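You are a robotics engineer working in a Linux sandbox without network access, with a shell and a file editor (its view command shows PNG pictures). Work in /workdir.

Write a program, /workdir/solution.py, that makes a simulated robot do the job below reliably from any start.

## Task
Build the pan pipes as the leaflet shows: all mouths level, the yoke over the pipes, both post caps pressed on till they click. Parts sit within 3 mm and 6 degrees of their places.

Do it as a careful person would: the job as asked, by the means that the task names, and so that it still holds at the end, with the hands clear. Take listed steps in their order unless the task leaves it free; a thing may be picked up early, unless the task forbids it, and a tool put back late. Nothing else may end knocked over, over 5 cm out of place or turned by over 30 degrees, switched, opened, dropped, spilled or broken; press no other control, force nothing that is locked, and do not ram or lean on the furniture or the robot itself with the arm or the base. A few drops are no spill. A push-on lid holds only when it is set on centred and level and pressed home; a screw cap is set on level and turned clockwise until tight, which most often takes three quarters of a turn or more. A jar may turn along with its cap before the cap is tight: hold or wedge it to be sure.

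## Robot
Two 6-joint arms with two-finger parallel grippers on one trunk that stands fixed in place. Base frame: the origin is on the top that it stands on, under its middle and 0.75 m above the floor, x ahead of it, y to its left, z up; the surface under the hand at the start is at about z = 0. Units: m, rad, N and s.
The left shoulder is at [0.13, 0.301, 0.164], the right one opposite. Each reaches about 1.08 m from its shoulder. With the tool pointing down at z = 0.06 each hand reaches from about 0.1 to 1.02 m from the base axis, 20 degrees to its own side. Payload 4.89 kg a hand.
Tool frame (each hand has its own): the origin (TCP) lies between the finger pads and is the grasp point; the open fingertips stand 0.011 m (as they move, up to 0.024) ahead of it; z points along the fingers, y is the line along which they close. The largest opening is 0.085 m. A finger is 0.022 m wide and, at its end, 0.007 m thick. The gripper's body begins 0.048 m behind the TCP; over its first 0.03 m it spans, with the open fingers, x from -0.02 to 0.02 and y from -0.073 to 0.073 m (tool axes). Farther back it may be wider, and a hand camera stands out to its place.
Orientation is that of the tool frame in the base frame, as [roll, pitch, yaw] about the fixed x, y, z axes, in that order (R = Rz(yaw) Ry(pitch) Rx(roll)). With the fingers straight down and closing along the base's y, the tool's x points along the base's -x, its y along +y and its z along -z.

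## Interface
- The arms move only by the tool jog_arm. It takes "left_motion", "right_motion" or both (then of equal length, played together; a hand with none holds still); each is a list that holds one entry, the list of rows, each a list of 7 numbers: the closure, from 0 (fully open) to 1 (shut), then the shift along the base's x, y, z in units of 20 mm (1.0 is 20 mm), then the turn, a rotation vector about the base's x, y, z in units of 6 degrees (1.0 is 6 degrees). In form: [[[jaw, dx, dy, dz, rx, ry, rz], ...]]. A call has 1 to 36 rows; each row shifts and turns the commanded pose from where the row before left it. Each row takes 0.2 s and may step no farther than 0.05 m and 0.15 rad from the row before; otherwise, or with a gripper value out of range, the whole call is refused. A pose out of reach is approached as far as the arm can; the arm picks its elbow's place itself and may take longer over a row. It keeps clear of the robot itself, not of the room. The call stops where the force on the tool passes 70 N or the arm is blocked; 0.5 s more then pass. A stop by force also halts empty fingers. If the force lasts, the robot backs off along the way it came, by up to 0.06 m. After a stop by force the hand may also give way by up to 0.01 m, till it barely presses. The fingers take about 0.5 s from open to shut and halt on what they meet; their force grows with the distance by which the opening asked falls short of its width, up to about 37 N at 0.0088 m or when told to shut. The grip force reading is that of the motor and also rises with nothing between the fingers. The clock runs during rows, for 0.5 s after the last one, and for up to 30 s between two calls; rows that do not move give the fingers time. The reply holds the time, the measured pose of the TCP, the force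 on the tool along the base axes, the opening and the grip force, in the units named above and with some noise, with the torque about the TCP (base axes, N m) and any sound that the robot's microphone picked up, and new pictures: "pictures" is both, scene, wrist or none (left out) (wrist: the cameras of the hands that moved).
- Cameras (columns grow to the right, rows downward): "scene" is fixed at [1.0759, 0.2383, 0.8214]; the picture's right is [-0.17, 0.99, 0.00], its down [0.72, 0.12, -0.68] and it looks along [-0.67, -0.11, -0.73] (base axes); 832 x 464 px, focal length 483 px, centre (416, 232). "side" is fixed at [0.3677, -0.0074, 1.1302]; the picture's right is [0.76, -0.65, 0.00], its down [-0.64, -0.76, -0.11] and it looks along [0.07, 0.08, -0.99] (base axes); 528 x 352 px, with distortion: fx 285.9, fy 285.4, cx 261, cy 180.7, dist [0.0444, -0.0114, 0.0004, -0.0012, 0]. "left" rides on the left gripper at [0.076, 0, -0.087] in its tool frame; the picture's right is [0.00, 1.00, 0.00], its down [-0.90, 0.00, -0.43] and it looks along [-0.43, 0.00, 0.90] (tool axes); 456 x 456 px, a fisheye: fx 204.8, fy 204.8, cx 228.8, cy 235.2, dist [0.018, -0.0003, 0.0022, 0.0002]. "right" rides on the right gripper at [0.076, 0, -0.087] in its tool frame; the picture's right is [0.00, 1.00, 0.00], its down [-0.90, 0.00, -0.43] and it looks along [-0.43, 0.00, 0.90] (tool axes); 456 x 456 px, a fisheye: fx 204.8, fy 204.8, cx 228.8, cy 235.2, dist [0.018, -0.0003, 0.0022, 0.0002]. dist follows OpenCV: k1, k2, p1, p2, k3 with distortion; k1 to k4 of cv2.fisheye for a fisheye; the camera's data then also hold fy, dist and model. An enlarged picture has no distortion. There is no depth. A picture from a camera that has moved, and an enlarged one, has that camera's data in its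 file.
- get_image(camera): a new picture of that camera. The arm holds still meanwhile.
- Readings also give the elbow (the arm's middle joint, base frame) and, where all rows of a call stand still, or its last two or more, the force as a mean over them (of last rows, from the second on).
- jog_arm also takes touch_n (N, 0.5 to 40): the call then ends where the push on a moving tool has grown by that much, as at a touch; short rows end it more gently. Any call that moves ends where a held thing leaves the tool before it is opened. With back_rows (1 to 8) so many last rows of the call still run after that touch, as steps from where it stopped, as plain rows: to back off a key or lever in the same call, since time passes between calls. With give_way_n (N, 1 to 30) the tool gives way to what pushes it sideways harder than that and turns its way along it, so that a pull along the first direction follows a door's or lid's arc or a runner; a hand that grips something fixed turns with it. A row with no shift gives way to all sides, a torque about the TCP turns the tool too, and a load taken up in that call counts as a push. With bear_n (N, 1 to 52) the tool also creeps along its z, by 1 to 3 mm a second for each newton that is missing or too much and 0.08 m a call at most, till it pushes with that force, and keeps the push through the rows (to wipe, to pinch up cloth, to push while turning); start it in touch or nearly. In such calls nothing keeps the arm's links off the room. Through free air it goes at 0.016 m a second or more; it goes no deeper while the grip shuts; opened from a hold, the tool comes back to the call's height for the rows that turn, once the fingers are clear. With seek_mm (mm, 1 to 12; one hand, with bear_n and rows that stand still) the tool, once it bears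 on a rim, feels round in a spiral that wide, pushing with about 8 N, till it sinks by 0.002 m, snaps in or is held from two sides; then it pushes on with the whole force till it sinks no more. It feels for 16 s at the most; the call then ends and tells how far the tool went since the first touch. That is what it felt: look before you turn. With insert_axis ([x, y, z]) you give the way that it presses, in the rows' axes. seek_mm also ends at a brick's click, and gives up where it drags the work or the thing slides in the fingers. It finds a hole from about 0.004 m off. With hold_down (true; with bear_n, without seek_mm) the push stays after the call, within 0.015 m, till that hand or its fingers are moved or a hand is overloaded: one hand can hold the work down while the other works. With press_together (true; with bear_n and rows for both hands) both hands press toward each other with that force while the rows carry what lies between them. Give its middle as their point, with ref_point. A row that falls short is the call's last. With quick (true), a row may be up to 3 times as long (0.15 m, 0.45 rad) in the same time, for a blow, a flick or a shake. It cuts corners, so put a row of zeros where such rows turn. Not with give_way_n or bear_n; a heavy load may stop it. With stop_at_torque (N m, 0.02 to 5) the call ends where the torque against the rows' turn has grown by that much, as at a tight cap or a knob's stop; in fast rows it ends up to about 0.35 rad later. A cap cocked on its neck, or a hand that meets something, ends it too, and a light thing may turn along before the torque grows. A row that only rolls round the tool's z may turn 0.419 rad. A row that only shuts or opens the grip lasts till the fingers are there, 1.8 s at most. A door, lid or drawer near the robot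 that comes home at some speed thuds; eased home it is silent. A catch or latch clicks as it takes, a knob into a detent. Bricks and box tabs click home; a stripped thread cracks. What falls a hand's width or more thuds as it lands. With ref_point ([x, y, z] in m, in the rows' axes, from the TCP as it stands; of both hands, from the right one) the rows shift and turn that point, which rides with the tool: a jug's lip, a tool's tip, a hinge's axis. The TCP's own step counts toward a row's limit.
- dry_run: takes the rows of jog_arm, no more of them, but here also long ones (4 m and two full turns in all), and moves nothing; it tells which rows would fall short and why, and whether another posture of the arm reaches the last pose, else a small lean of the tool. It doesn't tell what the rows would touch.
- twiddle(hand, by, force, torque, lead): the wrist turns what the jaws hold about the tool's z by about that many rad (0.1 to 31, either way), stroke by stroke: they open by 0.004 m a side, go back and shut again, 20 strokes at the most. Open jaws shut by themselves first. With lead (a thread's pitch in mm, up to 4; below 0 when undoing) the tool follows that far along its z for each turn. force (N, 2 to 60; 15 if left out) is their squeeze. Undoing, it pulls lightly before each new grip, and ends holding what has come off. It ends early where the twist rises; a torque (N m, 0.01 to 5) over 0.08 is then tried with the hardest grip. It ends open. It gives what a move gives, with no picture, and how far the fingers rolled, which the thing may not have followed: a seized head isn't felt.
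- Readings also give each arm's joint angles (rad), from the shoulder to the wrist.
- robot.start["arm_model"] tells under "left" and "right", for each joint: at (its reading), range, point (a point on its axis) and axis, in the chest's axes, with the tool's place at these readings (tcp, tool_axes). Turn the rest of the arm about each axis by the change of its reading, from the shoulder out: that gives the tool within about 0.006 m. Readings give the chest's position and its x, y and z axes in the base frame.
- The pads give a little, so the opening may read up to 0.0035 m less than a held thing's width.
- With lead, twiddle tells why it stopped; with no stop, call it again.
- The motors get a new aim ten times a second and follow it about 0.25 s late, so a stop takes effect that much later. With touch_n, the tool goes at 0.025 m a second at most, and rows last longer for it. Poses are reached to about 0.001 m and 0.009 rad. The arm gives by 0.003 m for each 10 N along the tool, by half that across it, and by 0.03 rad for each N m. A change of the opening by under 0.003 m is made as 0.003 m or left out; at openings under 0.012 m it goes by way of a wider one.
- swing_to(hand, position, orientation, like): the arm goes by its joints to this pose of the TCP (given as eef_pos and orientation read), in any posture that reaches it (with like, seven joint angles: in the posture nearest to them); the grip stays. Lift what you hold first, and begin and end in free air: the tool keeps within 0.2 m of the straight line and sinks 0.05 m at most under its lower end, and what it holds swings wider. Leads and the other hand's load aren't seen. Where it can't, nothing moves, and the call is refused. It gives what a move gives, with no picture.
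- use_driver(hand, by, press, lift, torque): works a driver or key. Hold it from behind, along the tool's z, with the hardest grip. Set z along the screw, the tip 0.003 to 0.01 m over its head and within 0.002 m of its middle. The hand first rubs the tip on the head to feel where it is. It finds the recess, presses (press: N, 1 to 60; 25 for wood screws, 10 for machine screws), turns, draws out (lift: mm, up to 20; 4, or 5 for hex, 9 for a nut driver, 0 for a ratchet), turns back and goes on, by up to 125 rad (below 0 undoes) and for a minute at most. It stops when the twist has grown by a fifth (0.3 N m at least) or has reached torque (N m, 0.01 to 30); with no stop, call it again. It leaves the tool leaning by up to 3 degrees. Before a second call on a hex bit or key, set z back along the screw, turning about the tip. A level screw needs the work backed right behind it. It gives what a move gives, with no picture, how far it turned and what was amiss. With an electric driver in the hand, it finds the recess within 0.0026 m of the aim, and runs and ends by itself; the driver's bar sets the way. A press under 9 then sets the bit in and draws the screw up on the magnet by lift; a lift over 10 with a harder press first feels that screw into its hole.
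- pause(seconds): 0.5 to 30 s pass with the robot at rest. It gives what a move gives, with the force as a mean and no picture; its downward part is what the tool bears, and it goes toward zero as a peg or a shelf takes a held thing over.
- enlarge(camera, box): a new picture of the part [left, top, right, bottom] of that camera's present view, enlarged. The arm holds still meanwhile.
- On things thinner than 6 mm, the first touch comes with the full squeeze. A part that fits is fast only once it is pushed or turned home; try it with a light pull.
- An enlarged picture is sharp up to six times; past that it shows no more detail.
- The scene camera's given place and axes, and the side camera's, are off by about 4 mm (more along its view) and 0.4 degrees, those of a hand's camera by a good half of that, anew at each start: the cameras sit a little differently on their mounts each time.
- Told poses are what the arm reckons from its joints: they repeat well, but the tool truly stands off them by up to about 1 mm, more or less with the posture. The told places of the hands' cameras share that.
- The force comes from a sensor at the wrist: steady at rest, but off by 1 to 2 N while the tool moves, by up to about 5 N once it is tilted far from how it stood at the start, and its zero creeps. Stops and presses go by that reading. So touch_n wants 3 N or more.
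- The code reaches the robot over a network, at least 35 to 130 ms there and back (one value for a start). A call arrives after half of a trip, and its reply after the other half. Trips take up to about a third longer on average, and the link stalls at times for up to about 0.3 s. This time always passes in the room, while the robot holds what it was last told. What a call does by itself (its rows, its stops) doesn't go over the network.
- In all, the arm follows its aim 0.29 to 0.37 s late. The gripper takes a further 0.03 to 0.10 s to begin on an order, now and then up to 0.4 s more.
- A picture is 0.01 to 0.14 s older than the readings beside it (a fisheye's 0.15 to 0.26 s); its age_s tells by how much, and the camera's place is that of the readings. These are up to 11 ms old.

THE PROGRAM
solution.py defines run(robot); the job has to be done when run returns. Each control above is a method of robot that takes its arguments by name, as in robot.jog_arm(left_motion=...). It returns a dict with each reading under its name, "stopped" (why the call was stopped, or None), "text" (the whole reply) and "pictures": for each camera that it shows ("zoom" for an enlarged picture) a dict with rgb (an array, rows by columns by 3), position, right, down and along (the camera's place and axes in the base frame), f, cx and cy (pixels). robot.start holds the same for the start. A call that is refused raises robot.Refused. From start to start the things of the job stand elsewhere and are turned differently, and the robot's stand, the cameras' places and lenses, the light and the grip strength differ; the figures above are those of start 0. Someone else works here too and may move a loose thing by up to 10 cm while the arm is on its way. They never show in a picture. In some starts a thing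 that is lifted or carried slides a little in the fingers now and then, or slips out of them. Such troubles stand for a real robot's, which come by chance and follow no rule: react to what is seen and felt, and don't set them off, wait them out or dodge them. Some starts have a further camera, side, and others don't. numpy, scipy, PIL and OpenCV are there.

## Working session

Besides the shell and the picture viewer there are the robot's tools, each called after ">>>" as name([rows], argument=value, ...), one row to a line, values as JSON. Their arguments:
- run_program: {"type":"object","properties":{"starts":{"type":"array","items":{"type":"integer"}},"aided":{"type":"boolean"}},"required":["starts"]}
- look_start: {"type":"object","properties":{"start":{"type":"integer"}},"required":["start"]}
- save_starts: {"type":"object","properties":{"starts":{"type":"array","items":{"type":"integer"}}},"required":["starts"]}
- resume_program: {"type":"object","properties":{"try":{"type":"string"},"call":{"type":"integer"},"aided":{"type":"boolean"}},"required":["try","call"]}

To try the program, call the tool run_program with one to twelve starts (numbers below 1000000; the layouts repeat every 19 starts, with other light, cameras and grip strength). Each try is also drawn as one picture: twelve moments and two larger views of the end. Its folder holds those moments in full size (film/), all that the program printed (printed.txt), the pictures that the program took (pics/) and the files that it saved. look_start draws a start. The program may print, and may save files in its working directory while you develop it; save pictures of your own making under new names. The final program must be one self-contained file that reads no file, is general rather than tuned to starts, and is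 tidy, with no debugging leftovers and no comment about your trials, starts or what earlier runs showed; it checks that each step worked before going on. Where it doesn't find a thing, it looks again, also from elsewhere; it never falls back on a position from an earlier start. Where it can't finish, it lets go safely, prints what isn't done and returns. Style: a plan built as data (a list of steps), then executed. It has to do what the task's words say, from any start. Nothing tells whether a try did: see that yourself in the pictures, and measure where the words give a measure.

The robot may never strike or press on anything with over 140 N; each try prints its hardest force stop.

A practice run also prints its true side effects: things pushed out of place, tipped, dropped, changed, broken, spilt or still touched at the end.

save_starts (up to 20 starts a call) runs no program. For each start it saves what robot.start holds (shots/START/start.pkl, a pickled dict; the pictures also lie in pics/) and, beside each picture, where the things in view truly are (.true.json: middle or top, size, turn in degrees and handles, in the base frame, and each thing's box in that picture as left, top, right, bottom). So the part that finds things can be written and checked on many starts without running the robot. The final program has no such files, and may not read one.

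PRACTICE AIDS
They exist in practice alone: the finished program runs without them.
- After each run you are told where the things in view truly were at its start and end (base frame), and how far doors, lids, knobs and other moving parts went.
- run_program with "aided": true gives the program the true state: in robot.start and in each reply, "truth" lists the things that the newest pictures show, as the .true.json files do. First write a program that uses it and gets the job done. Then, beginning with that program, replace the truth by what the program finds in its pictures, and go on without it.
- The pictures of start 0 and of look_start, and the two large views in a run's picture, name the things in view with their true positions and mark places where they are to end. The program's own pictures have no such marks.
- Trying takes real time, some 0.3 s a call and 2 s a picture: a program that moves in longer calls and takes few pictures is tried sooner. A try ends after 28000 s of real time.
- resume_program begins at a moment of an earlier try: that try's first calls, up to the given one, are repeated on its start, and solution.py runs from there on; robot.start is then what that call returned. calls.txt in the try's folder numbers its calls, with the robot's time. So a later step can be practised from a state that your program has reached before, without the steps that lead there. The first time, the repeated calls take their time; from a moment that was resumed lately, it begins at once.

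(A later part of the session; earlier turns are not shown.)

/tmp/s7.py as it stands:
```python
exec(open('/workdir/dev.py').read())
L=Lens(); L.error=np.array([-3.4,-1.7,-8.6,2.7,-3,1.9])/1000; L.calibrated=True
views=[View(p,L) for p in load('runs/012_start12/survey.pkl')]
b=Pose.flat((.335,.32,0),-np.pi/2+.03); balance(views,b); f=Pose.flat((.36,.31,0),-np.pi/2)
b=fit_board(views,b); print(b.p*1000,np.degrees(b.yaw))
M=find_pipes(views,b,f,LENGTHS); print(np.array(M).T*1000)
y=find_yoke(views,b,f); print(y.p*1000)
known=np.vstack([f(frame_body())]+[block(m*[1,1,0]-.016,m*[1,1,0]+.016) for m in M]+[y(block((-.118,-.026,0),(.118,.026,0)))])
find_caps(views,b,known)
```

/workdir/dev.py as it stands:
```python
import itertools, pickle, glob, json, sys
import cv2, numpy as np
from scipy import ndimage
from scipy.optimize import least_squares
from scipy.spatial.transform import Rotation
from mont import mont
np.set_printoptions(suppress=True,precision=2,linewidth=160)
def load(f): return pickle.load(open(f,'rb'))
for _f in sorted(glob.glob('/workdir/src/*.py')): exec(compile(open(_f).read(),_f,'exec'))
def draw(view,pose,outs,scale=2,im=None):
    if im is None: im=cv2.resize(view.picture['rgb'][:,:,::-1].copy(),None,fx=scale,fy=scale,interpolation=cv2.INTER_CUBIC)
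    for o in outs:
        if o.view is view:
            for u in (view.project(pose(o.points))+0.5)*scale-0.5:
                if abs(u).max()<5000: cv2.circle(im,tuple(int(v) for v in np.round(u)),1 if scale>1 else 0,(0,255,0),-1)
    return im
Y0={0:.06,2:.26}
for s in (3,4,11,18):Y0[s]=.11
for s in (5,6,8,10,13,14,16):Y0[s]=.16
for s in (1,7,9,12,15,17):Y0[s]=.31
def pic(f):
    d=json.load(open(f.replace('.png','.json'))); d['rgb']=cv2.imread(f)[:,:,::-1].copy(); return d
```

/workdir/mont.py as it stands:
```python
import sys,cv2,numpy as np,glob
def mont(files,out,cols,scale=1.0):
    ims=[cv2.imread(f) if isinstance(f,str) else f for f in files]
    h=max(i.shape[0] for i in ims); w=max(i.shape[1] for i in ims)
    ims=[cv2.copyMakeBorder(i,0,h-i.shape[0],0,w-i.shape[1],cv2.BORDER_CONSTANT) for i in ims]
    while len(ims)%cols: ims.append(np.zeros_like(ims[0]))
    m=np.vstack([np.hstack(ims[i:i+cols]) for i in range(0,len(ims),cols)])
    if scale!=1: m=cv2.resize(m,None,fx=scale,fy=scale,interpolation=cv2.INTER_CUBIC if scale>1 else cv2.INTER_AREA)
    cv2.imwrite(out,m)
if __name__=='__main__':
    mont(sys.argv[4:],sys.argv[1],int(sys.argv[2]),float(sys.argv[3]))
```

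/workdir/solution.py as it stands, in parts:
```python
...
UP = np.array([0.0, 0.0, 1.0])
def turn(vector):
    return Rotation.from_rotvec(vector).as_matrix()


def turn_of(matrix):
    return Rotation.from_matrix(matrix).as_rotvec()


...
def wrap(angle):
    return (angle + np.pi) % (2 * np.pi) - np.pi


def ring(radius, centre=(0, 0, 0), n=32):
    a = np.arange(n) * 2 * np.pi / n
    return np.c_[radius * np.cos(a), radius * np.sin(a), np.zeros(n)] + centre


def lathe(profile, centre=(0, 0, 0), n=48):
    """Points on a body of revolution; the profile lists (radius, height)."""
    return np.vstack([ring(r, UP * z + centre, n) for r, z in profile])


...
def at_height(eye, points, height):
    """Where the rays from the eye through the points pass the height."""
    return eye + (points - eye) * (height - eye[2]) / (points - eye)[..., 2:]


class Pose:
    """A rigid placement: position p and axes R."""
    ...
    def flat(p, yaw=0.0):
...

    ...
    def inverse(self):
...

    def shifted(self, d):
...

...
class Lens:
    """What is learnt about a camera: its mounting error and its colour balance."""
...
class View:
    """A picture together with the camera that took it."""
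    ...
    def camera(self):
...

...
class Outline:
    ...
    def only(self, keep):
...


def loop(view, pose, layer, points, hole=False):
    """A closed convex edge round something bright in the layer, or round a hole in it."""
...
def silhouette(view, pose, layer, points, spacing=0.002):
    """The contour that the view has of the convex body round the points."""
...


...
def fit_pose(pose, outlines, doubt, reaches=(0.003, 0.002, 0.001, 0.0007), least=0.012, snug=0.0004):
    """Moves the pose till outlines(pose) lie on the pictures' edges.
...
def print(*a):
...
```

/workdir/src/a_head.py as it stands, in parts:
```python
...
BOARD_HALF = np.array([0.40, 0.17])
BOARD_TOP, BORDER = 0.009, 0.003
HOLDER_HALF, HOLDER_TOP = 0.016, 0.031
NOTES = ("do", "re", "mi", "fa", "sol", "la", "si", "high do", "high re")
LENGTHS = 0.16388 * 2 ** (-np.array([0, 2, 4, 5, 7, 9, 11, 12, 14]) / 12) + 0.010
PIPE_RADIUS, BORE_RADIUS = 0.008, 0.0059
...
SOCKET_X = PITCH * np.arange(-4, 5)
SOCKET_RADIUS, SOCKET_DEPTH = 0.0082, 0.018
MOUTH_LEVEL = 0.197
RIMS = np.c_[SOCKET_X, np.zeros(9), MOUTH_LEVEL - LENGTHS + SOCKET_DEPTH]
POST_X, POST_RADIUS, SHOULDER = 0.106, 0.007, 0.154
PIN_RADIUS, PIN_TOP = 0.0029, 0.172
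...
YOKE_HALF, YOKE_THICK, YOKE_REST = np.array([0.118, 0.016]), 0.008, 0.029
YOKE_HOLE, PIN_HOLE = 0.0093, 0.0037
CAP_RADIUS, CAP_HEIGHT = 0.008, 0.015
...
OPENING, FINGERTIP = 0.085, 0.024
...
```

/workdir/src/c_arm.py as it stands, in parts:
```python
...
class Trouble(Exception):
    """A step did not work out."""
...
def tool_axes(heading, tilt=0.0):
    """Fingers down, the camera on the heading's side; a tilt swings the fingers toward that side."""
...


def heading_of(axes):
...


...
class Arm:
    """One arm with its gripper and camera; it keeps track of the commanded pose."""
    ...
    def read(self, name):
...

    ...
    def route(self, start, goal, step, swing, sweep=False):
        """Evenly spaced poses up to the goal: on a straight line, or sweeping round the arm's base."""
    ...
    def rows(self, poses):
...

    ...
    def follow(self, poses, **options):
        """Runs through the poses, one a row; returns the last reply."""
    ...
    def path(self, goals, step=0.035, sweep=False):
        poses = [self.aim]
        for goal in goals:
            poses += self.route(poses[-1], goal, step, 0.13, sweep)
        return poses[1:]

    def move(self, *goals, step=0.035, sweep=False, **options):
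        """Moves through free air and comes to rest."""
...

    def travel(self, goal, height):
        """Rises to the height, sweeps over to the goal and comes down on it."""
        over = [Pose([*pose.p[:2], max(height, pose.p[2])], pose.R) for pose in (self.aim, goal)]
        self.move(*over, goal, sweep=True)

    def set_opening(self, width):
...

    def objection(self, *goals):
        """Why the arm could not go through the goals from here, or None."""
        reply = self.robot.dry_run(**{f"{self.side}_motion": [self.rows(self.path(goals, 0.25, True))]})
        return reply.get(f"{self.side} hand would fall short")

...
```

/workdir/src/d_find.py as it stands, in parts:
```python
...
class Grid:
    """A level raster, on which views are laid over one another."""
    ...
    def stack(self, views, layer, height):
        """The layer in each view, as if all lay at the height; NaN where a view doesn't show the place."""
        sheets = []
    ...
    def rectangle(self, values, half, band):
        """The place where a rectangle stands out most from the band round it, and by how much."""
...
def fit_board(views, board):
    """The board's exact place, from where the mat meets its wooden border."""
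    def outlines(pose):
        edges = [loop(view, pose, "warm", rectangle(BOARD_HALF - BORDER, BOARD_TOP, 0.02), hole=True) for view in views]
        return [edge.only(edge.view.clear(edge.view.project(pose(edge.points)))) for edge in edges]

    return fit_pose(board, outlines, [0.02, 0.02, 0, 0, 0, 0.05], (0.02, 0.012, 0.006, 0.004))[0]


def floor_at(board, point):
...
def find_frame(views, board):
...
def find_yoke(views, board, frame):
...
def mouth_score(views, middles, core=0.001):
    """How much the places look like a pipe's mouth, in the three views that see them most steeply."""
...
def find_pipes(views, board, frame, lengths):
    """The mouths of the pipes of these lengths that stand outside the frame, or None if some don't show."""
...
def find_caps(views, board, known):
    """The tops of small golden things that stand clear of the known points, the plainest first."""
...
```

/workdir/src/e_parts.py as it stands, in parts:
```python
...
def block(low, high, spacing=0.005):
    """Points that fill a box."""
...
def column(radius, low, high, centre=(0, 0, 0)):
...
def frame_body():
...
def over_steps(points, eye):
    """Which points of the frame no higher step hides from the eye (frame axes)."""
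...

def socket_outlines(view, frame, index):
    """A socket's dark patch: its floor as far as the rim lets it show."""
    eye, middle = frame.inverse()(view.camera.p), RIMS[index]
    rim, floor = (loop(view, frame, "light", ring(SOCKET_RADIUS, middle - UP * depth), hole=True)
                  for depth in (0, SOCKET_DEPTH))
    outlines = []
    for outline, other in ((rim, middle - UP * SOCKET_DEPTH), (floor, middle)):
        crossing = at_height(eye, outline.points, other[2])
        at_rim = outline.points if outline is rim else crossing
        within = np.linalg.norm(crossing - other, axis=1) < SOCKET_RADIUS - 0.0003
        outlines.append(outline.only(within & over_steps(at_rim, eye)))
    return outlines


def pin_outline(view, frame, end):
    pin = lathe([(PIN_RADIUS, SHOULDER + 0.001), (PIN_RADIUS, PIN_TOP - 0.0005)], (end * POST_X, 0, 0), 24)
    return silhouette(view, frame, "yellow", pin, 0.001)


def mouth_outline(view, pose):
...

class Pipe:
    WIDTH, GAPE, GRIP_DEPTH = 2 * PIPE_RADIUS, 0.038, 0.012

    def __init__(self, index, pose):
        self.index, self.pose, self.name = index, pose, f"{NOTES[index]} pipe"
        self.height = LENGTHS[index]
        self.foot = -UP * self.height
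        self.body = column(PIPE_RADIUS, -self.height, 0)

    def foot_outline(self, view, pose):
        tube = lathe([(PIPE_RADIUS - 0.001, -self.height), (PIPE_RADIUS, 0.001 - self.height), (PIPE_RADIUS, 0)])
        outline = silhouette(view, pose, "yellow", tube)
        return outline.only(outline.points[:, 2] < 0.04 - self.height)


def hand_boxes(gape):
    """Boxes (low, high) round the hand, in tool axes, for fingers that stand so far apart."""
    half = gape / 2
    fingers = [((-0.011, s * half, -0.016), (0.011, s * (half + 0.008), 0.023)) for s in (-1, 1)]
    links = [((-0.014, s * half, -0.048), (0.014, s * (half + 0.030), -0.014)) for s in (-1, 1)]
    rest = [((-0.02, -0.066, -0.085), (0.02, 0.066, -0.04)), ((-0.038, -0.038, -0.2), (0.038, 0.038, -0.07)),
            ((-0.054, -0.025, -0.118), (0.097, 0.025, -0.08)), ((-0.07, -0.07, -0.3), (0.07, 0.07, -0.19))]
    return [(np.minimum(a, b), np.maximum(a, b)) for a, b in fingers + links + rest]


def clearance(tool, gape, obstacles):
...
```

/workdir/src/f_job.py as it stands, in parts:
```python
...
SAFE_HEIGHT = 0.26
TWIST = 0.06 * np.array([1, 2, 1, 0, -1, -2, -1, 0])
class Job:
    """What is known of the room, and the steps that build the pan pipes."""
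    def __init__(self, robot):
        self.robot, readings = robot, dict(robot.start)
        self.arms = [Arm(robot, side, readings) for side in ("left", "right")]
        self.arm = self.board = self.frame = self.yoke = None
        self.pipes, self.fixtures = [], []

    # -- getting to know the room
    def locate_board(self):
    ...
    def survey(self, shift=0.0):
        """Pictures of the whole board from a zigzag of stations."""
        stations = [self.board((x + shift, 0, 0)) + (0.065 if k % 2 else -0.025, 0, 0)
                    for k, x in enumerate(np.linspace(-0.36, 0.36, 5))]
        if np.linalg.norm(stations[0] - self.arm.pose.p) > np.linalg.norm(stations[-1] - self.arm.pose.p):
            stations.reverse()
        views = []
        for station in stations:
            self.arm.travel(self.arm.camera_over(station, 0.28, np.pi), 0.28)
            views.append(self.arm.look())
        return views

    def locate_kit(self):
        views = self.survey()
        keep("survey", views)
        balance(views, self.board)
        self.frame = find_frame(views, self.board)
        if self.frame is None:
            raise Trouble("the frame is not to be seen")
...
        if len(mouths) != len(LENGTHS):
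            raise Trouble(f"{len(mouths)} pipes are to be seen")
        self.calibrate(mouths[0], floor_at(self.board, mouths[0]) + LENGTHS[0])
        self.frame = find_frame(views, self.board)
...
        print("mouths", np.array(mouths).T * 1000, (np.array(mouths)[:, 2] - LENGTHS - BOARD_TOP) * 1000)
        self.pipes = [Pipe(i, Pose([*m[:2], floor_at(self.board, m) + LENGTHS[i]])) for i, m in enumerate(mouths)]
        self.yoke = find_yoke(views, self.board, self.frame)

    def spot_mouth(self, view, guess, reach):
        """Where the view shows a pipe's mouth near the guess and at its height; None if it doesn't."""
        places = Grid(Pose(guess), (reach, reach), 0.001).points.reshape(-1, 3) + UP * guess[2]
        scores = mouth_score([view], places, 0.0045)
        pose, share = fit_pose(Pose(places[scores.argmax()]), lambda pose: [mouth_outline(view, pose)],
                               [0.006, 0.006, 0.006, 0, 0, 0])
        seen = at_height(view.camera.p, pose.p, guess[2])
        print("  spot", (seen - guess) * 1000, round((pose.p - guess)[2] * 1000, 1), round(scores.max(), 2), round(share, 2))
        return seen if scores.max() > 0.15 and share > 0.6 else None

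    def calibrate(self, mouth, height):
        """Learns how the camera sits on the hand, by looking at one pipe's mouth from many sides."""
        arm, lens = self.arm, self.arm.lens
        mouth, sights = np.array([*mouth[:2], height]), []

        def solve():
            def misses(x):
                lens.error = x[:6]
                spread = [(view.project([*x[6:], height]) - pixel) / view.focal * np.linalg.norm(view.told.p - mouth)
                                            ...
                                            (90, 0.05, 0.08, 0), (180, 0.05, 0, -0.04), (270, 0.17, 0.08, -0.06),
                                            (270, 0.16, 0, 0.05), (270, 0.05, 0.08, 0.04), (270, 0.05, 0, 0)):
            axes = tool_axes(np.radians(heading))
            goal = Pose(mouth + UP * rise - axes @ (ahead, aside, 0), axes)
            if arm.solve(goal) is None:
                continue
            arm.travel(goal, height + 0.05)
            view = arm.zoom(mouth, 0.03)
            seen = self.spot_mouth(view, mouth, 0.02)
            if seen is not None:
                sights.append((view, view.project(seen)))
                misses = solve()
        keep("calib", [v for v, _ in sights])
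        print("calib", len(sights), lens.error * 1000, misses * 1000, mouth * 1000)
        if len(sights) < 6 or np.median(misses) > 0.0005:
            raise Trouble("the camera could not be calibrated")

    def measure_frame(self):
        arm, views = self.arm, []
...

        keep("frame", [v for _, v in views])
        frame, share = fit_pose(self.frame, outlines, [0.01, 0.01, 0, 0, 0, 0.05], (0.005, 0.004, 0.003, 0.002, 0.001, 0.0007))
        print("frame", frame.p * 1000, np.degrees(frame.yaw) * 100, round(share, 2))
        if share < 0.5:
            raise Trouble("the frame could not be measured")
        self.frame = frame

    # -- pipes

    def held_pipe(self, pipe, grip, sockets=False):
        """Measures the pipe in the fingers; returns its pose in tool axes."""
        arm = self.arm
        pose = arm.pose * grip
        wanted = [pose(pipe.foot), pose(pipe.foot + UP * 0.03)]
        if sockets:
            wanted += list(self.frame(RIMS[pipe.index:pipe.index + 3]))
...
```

```bash
cd /workdir && python3 - <<'E'
s=open('/workdir/src/a_head.py').read()
s=s.replace("BORDER = 0.009, 0.003","BORDER = 0.009, 0.006")
open('/workdir/src/a_head.py','w').write(s)
s=open('/workdir/src/d_find.py').read()
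s=s.replace("(0.02, 0.012, 0.006, 0.004))[0]","(0.02, 0.014, 0.008))[0]")
open('/workdir/src/d_find.py','w').write(s)
s=open('/workdir/src/c_arm.py').read()
s=s.replace('''        reply = self.robot.dry_run(**{f"{self.side}_motion": [self.rows(self.path(goals, 0.25, True))]})''','''        poses = [self.aim]
        for goal in goals:
            poses += self.route(poses[-1], goal, 0.15, 0.6, True)
        reply = self.robot.dry_run(**{f"{self.side}_motion": [self.rows(poses[1:])]})''')
s=s.replace('''        over = [Pose([*pose.p[:2], max(height, pose.p[2])], pose.R) for pose in (self.aim, goal)]
        self.move(*over, goal, sweep=True)
''','''        self.move(*self.arch(goal, height), sweep=True)

    def arch(self, goal, height):
        return [Pose([*pose.p[:2], max(height, pose.p[2])], pose.R) for pose in (self.aim, goal)] + [goal]
''')
open('/workdir/src/c_arm.py','w').write(s)

s=open('/workdir/src/e_parts.py').read()
old=s[s.index("def socket_outlines"):s.index("def pin_outline")]
new='''def hole_outlines(view, pose, layer, middle, radius, depth):
    """What shows of a hole's bottom: the parts of its upper and lower edge that lie within the other."""
    eye, ends = pose.inverse()(view.camera.p), (middle, middle - UP * depth)
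    edges = [loop(view, pose, layer, ring(radius, end), hole=True) for end in ends]
    return [edge.only(np.linalg.norm(at_height(eye, edge.points, other[2]) - other, axis=1) < radius - 0.0003)
            for edge, other in zip(edges, ends[::-1])]


def socket_outlines(view, frame, index):
    eye = frame.inverse()(view.camera.p)
    return [edge.only(over_steps(at_height(eye, edge.points, RIMS[index, 2]), eye))
            for edge in hole_outlines(view, frame, "light", RIMS[index], SOCKET_RADIUS, SOCKET_DEPTH)]


'''
s=s.replace(old,new)
old=s[s.index("class Pipe"):s.index("def hand_boxes")]
new='''class Part:
    """A loose part. WIDTH is what the fingers close on, GAPE how far they open, BITE how far down they take it."""

    def __init__(self, name, height, pose):
        self.name, self.height, self.pose = name, height, pose
        self.foot = -UP * height

    def grasp(self, heading, tilt, floor):
        axes, aside = tool_axes(heading, tilt), min(0.005, 0.012 * tilt)
        tip = self.pose.p - UP * self.BITE
        tip[2] = max(tip[2], floor + 0.002 + (0.011 - aside) * np.sin(tilt))
        return Pose(tip - axes @ (-aside, 0, FINGERTIP), axes)

    def headings(self):
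        return np.radians(np.arange(15, 360, 15))


class Pipe(Part):
    WIDTH, GAPE, BITE = 2 * PIPE_RADIUS, 0.038, 0.036
    DOUBT_IN_HAND = [0.003, 0.003, 0.003, 0.03, 0.03, 0]

    def __init__(self, index, pose=None):
        super().__init__(f"{NOTES[index]} pipe", LENGTHS[index], pose)
        self.index, self.body = index, column(PIPE_RADIUS, -self.height, 0)

    def spot(self, arm, reach):
        seen = spot_mouth(arm.zoom(self.pose.p, reach + 0.01), self.pose.p, reach)
        return None if seen is None else Pose(seen)

    def look_in_hand(self, arm, pose):
        top, bottom = arm.zoom(pose.p, 0.018), arm.zoom(pose([self.foot, self.foot + UP * 0.03]), 0.025)
        tube = lathe([(PIPE_RADIUS - 0.001, -self.height), (PIPE_RADIUS, 0.001 - self.height), (PIPE_RADIUS, 0)])

        def outlines(pose):
            side = silhouette(bottom, pose, "yellow", tube)
            return [mouth_outline(top, pose), side.only(side.points[:, 2] < 0.04 - self.height)]

        return outlines


class Yoke(Part):
    WIDTH, GAPE, BITE = 2 * YOKE_HALF[1], 0.046, 0.010
    DOUBT_IN_HAND = [0.004, 0.002, 0.003, 0.02, 0.04, 0.02]

    def __init__(self, pose=None):
        super().__init__("yoke", YOKE_THICK, pose)
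        self.body = block((*-YOKE_HALF, -YOKE_THICK), (*YOKE_HALF, 0))

    def headings(self):
        return (self.pose.yaw + np.array([0, np.pi])) % (2 * np.pi)

    def outlines(self, view, pose):
        layer, faces = "light red", [rectangle(YOKE_HALF, z, 1) for z in (0, -YOKE_THICK)]
        holes = [(x, YOKE_HOLE) for x in SOCKET_X] + [(x, PIN_HOLE) for x in (-POST_X, POST_X)]
        return [silhouette(view, pose, layer, np.vstack(faces), 0.003)] + [
            edge for x, radius in holes for edge in hole_outlines(view, pose, layer, np.array([x, 0, 0]), radius, YOKE_THICK)]

    def look(self, arm, pose, margin):
        """Outlines of the half that lies on the camera's side."""
        end = np.sign(pose.R[:, 0] @ arm.pose.R[:, 0])
        view = arm.zoom(pose([(end * 0.035, 0, 0), (end * YOKE_HALF[0], 0, 0)]), margin)
        return lambda pose: [edge.only(end * edge.points[:, 0] > 0.02) for edge in self.outlines(view, pose)]

    def spot(self, arm, reach):
        outlines = self.look(arm, self.pose, 0.025)
        pose, share = fit_pose(self.pose, outlines, [0.005, 0.005, 0, 0, 0, 0.03], (0.006, 0.004, 0.002, 0.001, 0.0007))
        print("  yoke", pose.p * 1000, np.degrees(pose.yaw), round(share, 2))
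        return pose if share > 0.4 else None

    def look_in_hand(self, arm, pose):
        return self.look(arm, pose, 0.025)


class Cap(Part):
    WIDTH, GAPE, BITE = 2 * CAP_RADIUS, 0.032, 0.012
    DOUBT_IN_HAND = [0.003, 0.003, 0.002, 0.01, 0.01, 0]
    SHAPE = lathe([(CAP_RADIUS, -CAP_HEIGHT), (CAP_RADIUS, -0.004), (0.007, -0.002), (0.004, -0.0005), (0.001, 0)])

    def __init__(self, pose=None):
        super().__init__("post cap", CAP_HEIGHT, pose)
        self.body = column(CAP_RADIUS, -CAP_HEIGHT, 0)

    def spot(self, arm, reach):
        view, middle = arm.zoom(self.pose.p, reach + 0.02), self.pose.p - UP * CAP_HEIGHT / 2
        grid = Grid(Pose(middle), (reach + 0.017,) * 2, 0.001)
        spots = grid.spots(np.minimum(grid.stack([view], "gold", middle[2])[0], 0.25), 0.006, 0.017, 0.06)
        for _, place in sorted(spots, key=lambda spot: -spot[0])[:3]:
            pose, share = fit_pose(Pose(place + UP * self.pose.p[2]), lambda p: [silhouette(view, p, "gold", self.SHAPE)],
                                   [0.004, 0.004, 0, 0, 0, 0], snug=0.0007)
            print("  cap", pose.p * 1000, round(share, 2))
            if share > 0.5:
                return pose
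        return None

    def look_in_hand(self, arm, pose):
        view = arm.zoom(pose([(0, 0, 0), self.foot]), 0.018)
        return lambda pose: [silhouette(view, pose, "gold", self.SHAPE)]


def spot_mouth(view, guess, reach):
    """Where the view shows a pipe's mouth near the guess and at its height; None if it doesn't."""
    places = Grid(Pose(guess), (reach, reach), 0.001).points.reshape(-1, 3) + UP * guess[2]
    scores = mouth_score([view], places, 0.0045)
    pose, share = fit_pose(Pose(places[scores.argmax()]), lambda pose: [mouth_outline(view, pose)],
                           [0.006, 0.006, 0.006, 0, 0, 0])
    seen = at_height(view.camera.p, pose.p, guess[2])
    print("  spot", (seen - guess) * 1000, round((pose.p - guess)[2] * 1000, 1), round(scores.max(), 2), round(share, 2))
    return seen if scores.max() > 0.15 and share > 0.6 else None


def tool_for(grip, top, heading, yaw=None):
    """The tool pose that holds a part upright with its top there; grip is the part's pose in tool axes."""
    spin = heading - heading_of(grip.R.T)
    if yaw is not None:
        spin = yaw + np.pi * np.round((spin - yaw) / np.pi)
    return Pose.flat(top, spin) * grip.inverse()


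'''
s=s.replace(old,new)
open('/workdir/src/e_parts.py','w').write(s)

s=open('/workdir/src/f_job.py').read()
old=s[s.index("    def spot_mouth"):s.index("    def calibrate")]
s=s.replace(old,"").replace("self.spot_mouth","spot_mouth")
s=s.replace('''        self.arm = self.board = self.frame = self.yoke = None
        self.pipes, self.fixtures = [], []
''','''        self.arm = self.board = self.frame = self.held = self.grip = None
        self.pipes, self.yoke, self.caps = [Pipe(i) for i in range(len(NOTES))], Yoke(), [Cap(), Cap()]
        self.stands = np.zeros((0, 3))
''')
old=s[s.index("        stations = [self.board("):s.index("        if np.linalg.norm(stations[0]")]
s=s.replace(old,'''        stations = [self.board((x + shift, 0, 0)) + (0.075 if k % 2 else 0.0, 0, 0)
                    for k, x in enumerate(np.linspace(-0.36, 0.36, 7))]
''')
old=s[s.index("        mouths = find_pipes(views, self.board, self.frame, len(LENGTHS))"):s.index("    def calibrate")]
s=s.replace(old,'''        mouths = find_pipes(views, self.board, self.frame, LENGTHS)
        if mouths is None:
            raise Trouble("not all pipes are to be seen")
        self.calibrate(mouths[0], floor_at(self.board, mouths[0]) + LENGTHS[0])
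        self.board = fit_board(views, self.board)
        self.frame = find_frame(views, self.board)
        print("board", self.board.p * 1000)
        for pipe, mouth in zip(self.pipes, find_pipes(views, self.board, self.frame, LENGTHS)):
            pipe.pose = Pose([*mouth[:2], floor_at(self.board, mouth) + pipe.height])
        self.yoke.pose = find_yoke(views, self.board, self.frame)
        holder = block((-HOLDER_HALF, -HOLDER_HALF, 0), (HOLDER_HALF, HOLDER_HALF, HOLDER_TOP))
        sleeper = block((-0.005, -0.025, -YOKE_REST), (0.005, 0.025, -YOKE_THICK))
        self.stands = np.vstack([Pose.flat(pipe.pose.p * [1, 1, 0], self.board.yaw)(holder) for pipe in self.pipes]
                                + [self.yoke.pose(sleeper + (x, 0, 0)) for x in (-0.09, 0.09)])
        for cap, top in zip(self.caps, find_caps(views, self.board, self.obstacles())):
            cap.pose = Pose(top)

    def obstacles(self, but=None):
        parts = [part for part in (*self.pipes, self.yoke, *self.caps) if part is not but and part.pose is not None]
        return np.vstack([self.stands, self.frame(frame_body())] + [part.pose(part.body) for part in parts])

''')
s=s.replace('''            raise Trouble("the camera could not be calibrated")
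''','''            raise Trouble("the camera could not be calibrated")
        lens.calibrated = True
''')
s=s[:s.index("    # -- pipes")]+'''    # -- taking and carrying

    def choose_grasp(self, part, wanted):
        """The heading and tilt nearest to the wanted heading and to plumb at which the hand gets to the part."""
        obstacles, floor, options = self.obstacles(part), floor_at(self.board, part.pose.p), []
        obstacles = obstacles[np.linalg.norm((obstacles - part.pose.p)[:, :2], axis=1) < 0.3]
        for heading, tilt in itertools.product(part.headings(), np.radians([0, 15, 22, 30, 38])):
            room = clearance(part.grasp(heading, tilt, floor), part.GAPE, obstacles)
            if room > 0.002:
                cost = 0.5 * (tilt > 0) + tilt + 100 * max(0, 0.008 - room) + 0.1 * abs(wrap(heading - wanted))
                options.append((cost, heading, tilt, room))
        for _, heading, tilt, room in sorted(options):
            goal = part.grasp(heading, tilt, floor)
            if self.arm.solve(goal) is None:
                continue
            why = self.arm.objection(*self.arm.arch(goal, SAFE_HEIGHT))
            print(" grasp", part.name, round(np.degrees(heading)), round(np.degrees(tilt)), round(room * 1000), str(why)[:300])
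            if not why:
                return heading, tilt
        raise Trouble(f"the {part.name} is out of reach")

    def take(self, part, wanted):
        arm = self.arm
        heading, tilt = self.choose_grasp(part, wanted)

        def grasp(reach=None):
            if reach:
                seen = part.spot(arm, reach)
                if seen is None:
                    raise Trouble(f"the {part.name} is not where it was")
                part.pose = seen
            near = min(part.headings(), key=lambda h: abs(wrap(h - heading)))
            return part.grasp(near, tilt, floor_at(self.board, part.pose.p))

        arm.jaw = 1 - part.GAPE / OPENING
        arm.travel(grasp().shifted(UP * (part.BITE + 0.02)), SAFE_HEIGHT)
        goal = grasp(0.02)
        arm.move(goal.shifted(UP * (part.BITE + 0.004)))
        arm.move(goal, touch_n=8)
        grasp(0.005)
        arm.set_opening(0)
        print(" width", arm.width, arm.read("grip_force"), arm.read("contact_force"))
        if abs(arm.width - part.WIDTH) > 0.004:
            raise Trouble(f"the {part.name} is not in the fingers")
        arm.holding, self.held, self.grip = True, part, arm.pose.inverse() * part.pose
        return tilt

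    def carried(self):
        return self.arm.pose * self.grip

    def measure_held(self):
        arm, part = self.arm, self.held
        outlines = part.look_in_hand(arm, self.carried())
        fitted, share = fit_pose(self.carried(), outlines, part.DOUBT_IN_HAND, (0.005, 0.003, 0.002, 0.001, 0.0007))
        change = self.carried().inverse() * fitted
        self.count = getattr(self, "count", 0) + 1
        pickle.dump(({id(o.view): o.view.picture for o in outlines(fitted)}, fitted.p, fitted.R, arm.lens.error, arm.lens.gain, part.name), open(f"held{self.count}.pkl", "wb"))
        print(" held", self.count, change.p * 1000, turn_of(change.R) * 1000, (change(part.foot) - part.foot) * 1000, round(share, 2), arm.width)
        self.grip = arm.pose.inverse() * fitted

    def release(self, pose, opening, rise):
        self.held.pose, self.held = pose, None
        self.arm.set_opening(opening)
        self.arm.move(self.arm.aim.shifted(UP * rise))

    def line_up(self, top, heading, yaw=None):
        """Brings the carried part's top to the place, making up for the arm's own small miss."""
        arm = self.arm
        goal = tool_for(self.grip, top, heading, yaw)
        arm.move(goal)
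        for _ in range(2):
            miss = (top + self.held.foot - self.carried()(self.held.foot)) * [1, 1, 0]
            print(" miss", miss * 1000)
            if np.linalg.norm(miss) < 0.0006:
                break
            arm.move(arm.aim.shifted(miss))

    # -- building

    def fit_pipe(self, index):
        arm, pipe, heading = self.arm, self.pipes[index], self.frame.yaw % (2 * np.pi)
        self.take(pipe, heading)
        home = self.frame((SOCKET_X[index], 0, MOUTH_LEVEL))
        high = home + UP * (pipe.height + 0.012)
        arm.travel(tool_for(self.grip, high, heading), high[2] - 0.012)
        self.measure_held()
        for attempt in range(5):
            arm.move(tool_for(self.grip, [*home[:2], self.carried().p[2]], heading),
                     tool_for(self.grip, home + UP * (SOCKET_DEPTH + 0.006), heading), step=0.02)
            self.measure_held()
            self.line_up(home + UP * (SOCKET_DEPTH + 0.001), heading)
            start = arm.aim
            reply = arm.follow([Pose(start.p, start.R @ turn(UP * a)) for a in np.tile(TWIST, 3)], bear_n=4)
            print(" after", (self.carried()(pipe.foot) - pipe.foot - home) * 1000, reply["stopped"], arm.read("contact_force"))
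            if self.carried().p[2] < MOUTH_LEVEL + 0.002:
                break
        else:
            raise Trouble(f"the {pipe.name} did not go in")
        self.release(Pose(home), 0.03, 0.055)
        pipe.spot(arm, 0.008)

    def fit_yoke(self):
        arm, yoke, yaw = self.arm, self.yoke, self.frame.yaw
        self.take(yoke, yaw)
        heading = min((yaw + np.array([0, np.pi])) % (2 * np.pi), key=lambda h: abs(h - heading_of(arm.pose.R)))
        home = self.frame((0, 0, SHOULDER + YOKE_THICK))
        over_pipes, over_pins = (home + UP * (z - SHOULDER + 0.003) for z in (MOUTH_LEVEL, PIN_TOP))
        arm.move(arm.aim.shifted(UP * 0.04))
        self.measure_held()
        arm.travel(tool_for(self.grip, over_pipes + UP * 0.008, heading, yaw), SAFE_HEIGHT)
        self.measure_held()
        self.line_up(over_pipes, heading, yaw)
        reply = arm.follow(arm.path([arm.aim.shifted(over_pins - over_pipes)], 0.005), touch_n=5)
        print(" pipes", (self.carried().p - home) * 1000, reply["stopped"], arm.read("contact_force"))
        self.measure_held()
        self.line_up(over_pins, heading, yaw)
        print(" yaw", wrap(2 * (self.carried().yaw - yaw)) * 500)
        for radius in (0, 0.001, 0.002):
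            start = arm.aim
            reply = arm.follow([start.shifted(d) for d in np.tile(ring(radius, n=6), (2, 1))] + [start], bear_n=5)
            print(" pins", (self.carried().p - home) * 1000, reply["stopped"], arm.read("contact_force"), arm.read("wrist_torque") * 100)
            if self.carried().p[2] < home[2] + 0.002:
                break
        self.measure_held()
        self.release(Pose.flat(home, yaw), yoke.GAPE, 0.07)

    def set_down(self):
        """Stands the carried part on a free place of the board."""
        arm, part, obstacles = self.arm, self.held, self.obstacles(self.held)
        places = Grid(self.board, BOARD_HALF - 0.04, 0.02).points.reshape(-1, 3)
        room = np.array([np.linalg.norm((obstacles - place)[:, :2], axis=1).min() for place in places])
        heading = heading_of(arm.pose.R)
        for place in places[np.argsort(-room)]:
            top = place + UP * (BOARD_TOP + part.height)
            goal = tool_for(self.grip, top, heading)
            if np.linalg.norm(place - arm.base) > 0.3 and clearance(goal, part.GAPE, obstacles) > 0.015 and arm.solve(goal) is not None:
                break
        print(" set down", top * 1000)
        arm.travel(goal.shifted(UP * 0.006), SAFE_HEIGHT)
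        self.measure_held()
        arm.follow(arm.path([goal.shifted(-UP * 0.003)], 0.002), touch_n=4)
        self.release(Pose([*self.carried().p[:2], top[2]]), part.GAPE, 0.04)

    def fit_cap(self, index):
        arm, cap, end = self.arm, self.caps[index], (-1, 1)[index]
        heading = (self.frame.yaw + (end < 0) * np.pi) % (2 * np.pi)
        if self.take(cap, heading):
            self.set_down()
            self.take(cap, heading)
        home = self.frame((end * POST_X, 0, SHOULDER + YOKE_THICK + CAP_HEIGHT))
        over_pin = home + UP * (PIN_TOP - SHOULDER - YOKE_THICK + 0.002)
        arm.travel(tool_for(self.grip, over_pin + UP * 0.012, heading), SAFE_HEIGHT)
        self.measure_held()
        self.line_up(over_pin, heading)
        for radius in (0, 0.001, 0.002):
            start = arm.aim
            reply = arm.follow([start.shifted(d) for d in np.tile(ring(radius, n=6), (2, 1))] + [start], bear_n=5)
            print(" cap", (self.carried().p - home) * 1000, reply["stopped"], arm.read("contact_force"), reply.get("sound"))
            if self.carried().p[2] < home[2] + 0.007:
                break
        reply = arm.follow([arm.aim] * 8, bear_n=15)
        print(" cap15", (self.carried().p - home) * 1000, reply["stopped"], arm.read("contact_force"), reply["text"][:600])
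        self.measure_held()
        self.release(Pose(home), cap.GAPE, 0.03)
        cap.spot(arm, 0.004)
        arm.set_opening(0)
        arm.move(Pose(home + UP * (FINGERTIP + 0.008), tool_axes(heading)))
        for force in (4, 15, 30, 50):
            reply = arm.follow([arm.aim] * 8, bear_n=force)
            print(" press", force, (arm.pose.p - UP * FINGERTIP - home) * 1000, reply["stopped"], arm.read("contact_force"), [(k, v) for k, v in reply.items() if "sound" in k or "hear" in k], "click" in reply["text"])
        arm.move(arm.aim.shifted(UP * 0.03))
        arm.set_opening(cap.GAPE)
        cap.spot(arm, 0.004)


'''
open('/workdir/src/f_job.py','w').write(s)
E
cat > dev/t1.py <<'E'
def run(robot):
    import traceback
    job=Job(robot)
    try:
        job.locate_board(); job.locate_kit(); job.measure_frame()
        for i in range(9):
            print("PIPE",i); job.fit_pipe(i)
        print("YOKE"); job.fit_yoke()
        for i in range(2):
            print("CAP",i); job.fit_cap(i)
    except Exception:
        print(traceback.format_exc())
E
./build.sh dev/t1.py; python3 /tmp/s7.py | head -1; python3 -m pyflakes solution.py 2>&1 | head
cat > /tmp/s9.py <<'E'
exec(open('/workdir/dev.py').read())
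# offline smoke test of the part models on start-18 pictures
L=Lens(); L.error=np.load('/tmp/err18.npy')[:6]
class A:
    def __init__(s,f,h): s.v=View(load(f),L); s.pose=Pose((0,0,0),tool_axes(h))
    def zoom(s,*a): return s.v
ims=[]
for f,h in (('y0',np.pi/2),('y1',1.5*np.pi)):
    y=Yoke(Pose.flat((.217,.113,.029),-np.pi/2+.02)); a=A(f'runs/003_start18/{f}.pkl',h); p=y.spot(a,.02)
    ims.append(draw(a.v,p or y.pose,y.outlines(a.v,p or y.pose),2))
tr=json.load(open(glob.glob('shots/18/pics/*side*.true.json')[0])); 
c=Cap(Pose((.225,-.02,.024))); a=A('runs/003_start18/c0.pkl',np.pi); p=c.spot(a,.02)
ims.append(draw(a.v,p or c.pose,[silhouette(a.v,p or c.pose,'gold',c.SHAPE)],2))
cv2.imwrite('v/t.png',cv2.resize(np.hstack(ims),None,fx=.7,fy=.7,interpolation=cv2.INTER_AREA))
E
python3 /tmp/s9.py
```

```text
[324.42 309.17   0.  ] -89.93289621505511
python3.13: No module named pyflakes
  yoke [215.81 109.72  29.  ] -89.97762320712008 0.83
  yoke [215.5 109.6  29. ] -89.97909516289452 0.79
  cap [238.58 -32.52  24.  ] 0.98
```

View /workdir/v/t.png

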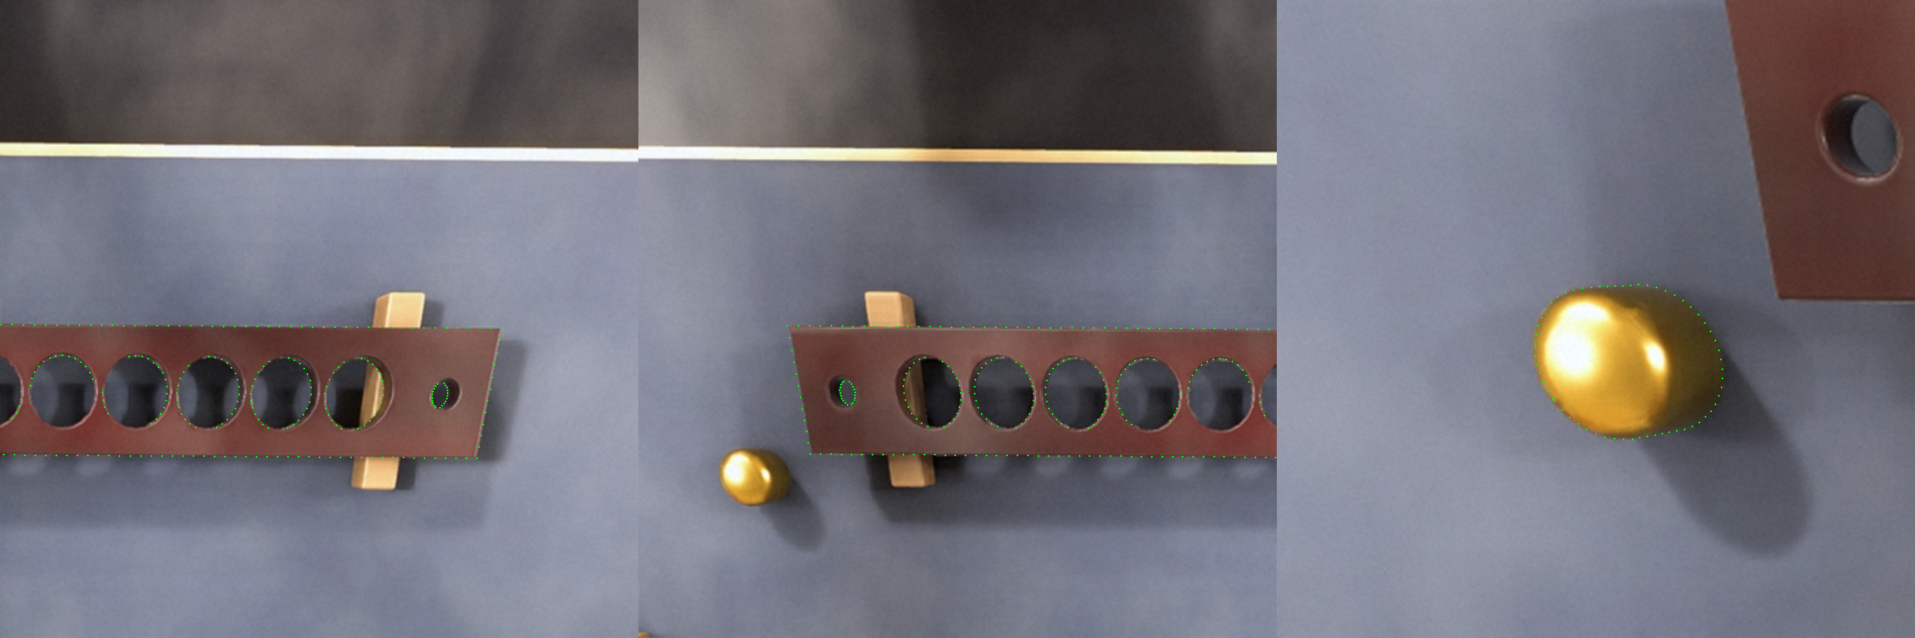

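>>> run_program(starts=[12])

```text
start 12: the program ran to its end; ended at 128 s after 78 calls; force stops 0; side effects: pan pipe0 is still touched; picture: runs/013_start12/film.png
truly, at the start (base frame, m): do pipe middle [0.405, 0.52, 0.096], turned -90.0 degrees; re pipe middle [0.305, 0.1, 0.087], turned -90.0 degrees; mi pipe middle [0.305, 0.59, 0.079], turned -90.0 degrees; fa pipe middle [0.405, 0.03, 0.075], turned -90.0 degrees; sol pipe middle [0.305, 0.52, 0.069], turned -90.0 degrees; la pipe middle [0.305, -0.04, 0.063], turned -90.0 degrees; si pipe middle [0.305, 0.66, 0.057], turned -90.0 degrees; high do pipe middle [0.405, 0.1, 0.055], turned -90.0 degrees; high re pipe middle [0.405, 0.59, 0.051], turned -90.0 degrees; pipe yoke middle [0.215, 0.31, 0.025], turned -90.0 degrees; post cap middle [0.147, 0.316, 0.008], turned -9.0 degrees; post cap middle [0.379, 0.149, 0.017], turned -76.0 degrees; electric pencil sharpener start key middle [0.555, 0.462, 0.112], slid to -0.0 (shut 0.0, open 0.003); label printer battery cover middle [0.351, -0.155, 0.032], turned to 0.0 degrees (shut 0.0, open 115.0); label printer letter q key middle [0.285, -0.132, 0.026], slid to -0.0 (shut 0.0, open 0.003); electric pencil sharpener middle [0.59, 0.45, 0.055], turned -90.0 degrees
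truly, at the end (base frame, m): do pipe middle [0.36, 0.39, 0.128], turned -90.0 degrees; re pipe middle [0.305, 0.1, 0.087], turned -90.0 degrees; mi pipe middle [0.305, 0.59, 0.079], turned -90.0 degrees; fa pipe middle [0.405, 0.03, 0.075], turned -90.0 degrees; sol pipe middle [0.305, 0.52, 0.069], turned -90.0 degrees; la pipe middle [0.305, -0.04, 0.063], turned -90.0 degrees; si pipe middle [0.305, 0.66, 0.057], turned -90.0 degrees; high do pipe middle [0.405, 0.1, 0.055], turned -90.0 degrees; high re pipe middle [0.405, 0.59, 0.051], turned -90.0 degrees; pipe yoke middle [0.215, 0.31, 0.025], turned -90.0 degrees; post cap middle [0.147, 0.316, 0.008], turned -9.0 degrees; post cap middle [0.379, 0.149, 0.017], turned -76.0 degrees; pan pipe frame middle [0.36, 0.31, 0.09], turned -90.0 degrees; pan pipe work board middle [0.325, 0.31, 0.016], turned -90.0 degrees; electric pencil sharpener start key middle [0.555, 0.462, 0.112], slid to -0.0 (shut 0.0, open 0.003); electric pencil sharpener middle [0.59, 0.45, 0.055], turned -90.0 degrees
truly, parts that move: electric pencil sharpener start key slides from 0 (shut) to 3 (open) mm: -0 at the start, -0 to -0 on the way, -0 at the end; label printer battery cover turns from 0 (shut) to 115 (open) degrees: 0 at the start, 0 to 0 on the way, 0 at the end; label printer letter q key slides from 0 (shut) to 3 (open) mm: -0 at the start, -0 to -0 on the way, -0 at the end; desk stapler lever turns from 0 (shut) to 20 (open) degrees: -0 at the start, -0 to -0 on the way, -0 at the end; card terminal one key slides from 0 (shut) to 3 (open) mm: -0 at the start, -0 to -0 on the way, -0 at the end; card terminal two key slides from 0 (shut) to 3 (open) mm: -0 at the start, -0 to -0 on the way, -0 at the end; electric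 pencil sharpener shavings drawer slides from 0 (shut) to 70 (open) mm: 0 at the start, 0 to 0 on the way, 0 at the end; label printer letter w key slides from 0 (shut) to 3 (open) mm: -0 at the start, -0 to -0 on the way, -0 at the end
```

```bash
cd /workdir && grep -v "^  spot" runs/013_start12/log.txt | sed -n '10,80p' | cut -c1-200; cat > showheld.py <<'E'
exec(open('/workdir/dev.py').read())
d=sys.argv[1]; ims=[]
for n in sys.argv[2:]:
    pics,p,R,err,gain,name=load(f'{d}/held{n}.pkl'); L=Lens(); L.error=err; L.gain=gain; pose=Pose(p,R)
    views=[View(x,L) for x in pics.values()]
    class A:
        it=iter(views); pose=Pose((0,0,0),views[0].told.R@Arm.MOUNT.R.T)
        def zoom(s,*a,**k): return next(s.it)
    part=Yoke() if name=='yoke' else Cap() if 'cap' in name else Pipe(NOTES.index(name[:-5]))
    outs=part.look_in_hand(A(),pose)(pose)
    for v in views: ims.append(cv2.resize(draw(v,pose,outs,2),(600,600),interpolation=cv2.INTER_AREA))
while len(ims)%3: ims.append(ims[0]*0)
cv2.imwrite('v/t.png',np.vstack([np.hstack(ims[i:i+3]) for i in range(0,len(ims),3)]))
E
python3 showheld.py runs/013_start12 1 2 3
```

```text
 [ 53.3  51.5  51.1  46.4  42.5  41.3  40.2  37.6  36.7  18.6]]
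caps [(np.float32(0.22), array([146. , 318.1,  15. ])), (np.float32(0.2), array([377.8, 149.8,  24. ])), (np.float32(0.13), array([414.3, 615.8,  24. ])), (np.float32(0.12), array([292.4, 729.9,  15. 
frame [359.4 309.8   0. ] -9006.826870738572 0.74
PIPE 0
 grasp do pipe 270 0 68 None
 width 0.0156 21.9 [-0.1  0.7  1.8]
 held 1 [-0.9  1.9 -1.6] [-5.5 -1.7 -0. ] [-0.6  0.9 -1.6] 0.97 0.0156
 held 2 [-0.  -0.6  0.7] [13.   2.4  0. ] [-0.4  1.7  0.8] 0.95 0.0156
 miss [ 0.3 -0.   0. ]
 after [-0.7 -0.2 17.1] None [-0.1  0.8  4.3]
 held 3 [ 0.3 -0.4 -0.2] [6.3 0.7 0. ] [ 0.1  0.8 -0.2] 0.92 0.0156
 miss [-0.4  0.1  0. ]
 after [-0.   0.  16.7] None [0.5 0.5 3.3]
 held 4 [-0.1  0.2  0.2] [ 3.1 -1.8  0. ] [0.2 0.7 0.2] 0.95 0.0156
 miss [ 0.4 -0.7  0. ]
 miss [0.5 0.4 0. ]
 after [ 0.2 -0.7  9. ] None [-0.6  1.3  0.9]
 held 5 [ 0.  -0.4 -0.2] [10.7  0.1  0. ] [ 0.   1.5 -0.2] 0.94 0.0156
 miss [-0.3 -0.2 -0. ]
 after [-0.4 -0.1  5.8] None [0.1 0.8 1.2]
 held 6 [-0.3 -0.6 -0. ] [13.6 -1.6 -0. ] [ 0.   1.7 -0. ] 0.95 0.0156
 miss [ 0.4  0.4 -0. ]
 after [ 0.1 -0.4 16.6] None [-0.4  0.4  3.9]
Traceback (most recent call last):
  File "solution.py", line 1132, in run
    print("PIPE",i); job.fit_pipe(i)
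                     ~~~~~~~~~~~~^^^
  File "solution.py", line 1042, in fit_pipe
    raise Trouble(f"the {pipe.name} did not go in")
<run_path>.Trouble: the do pipe did not go in
```

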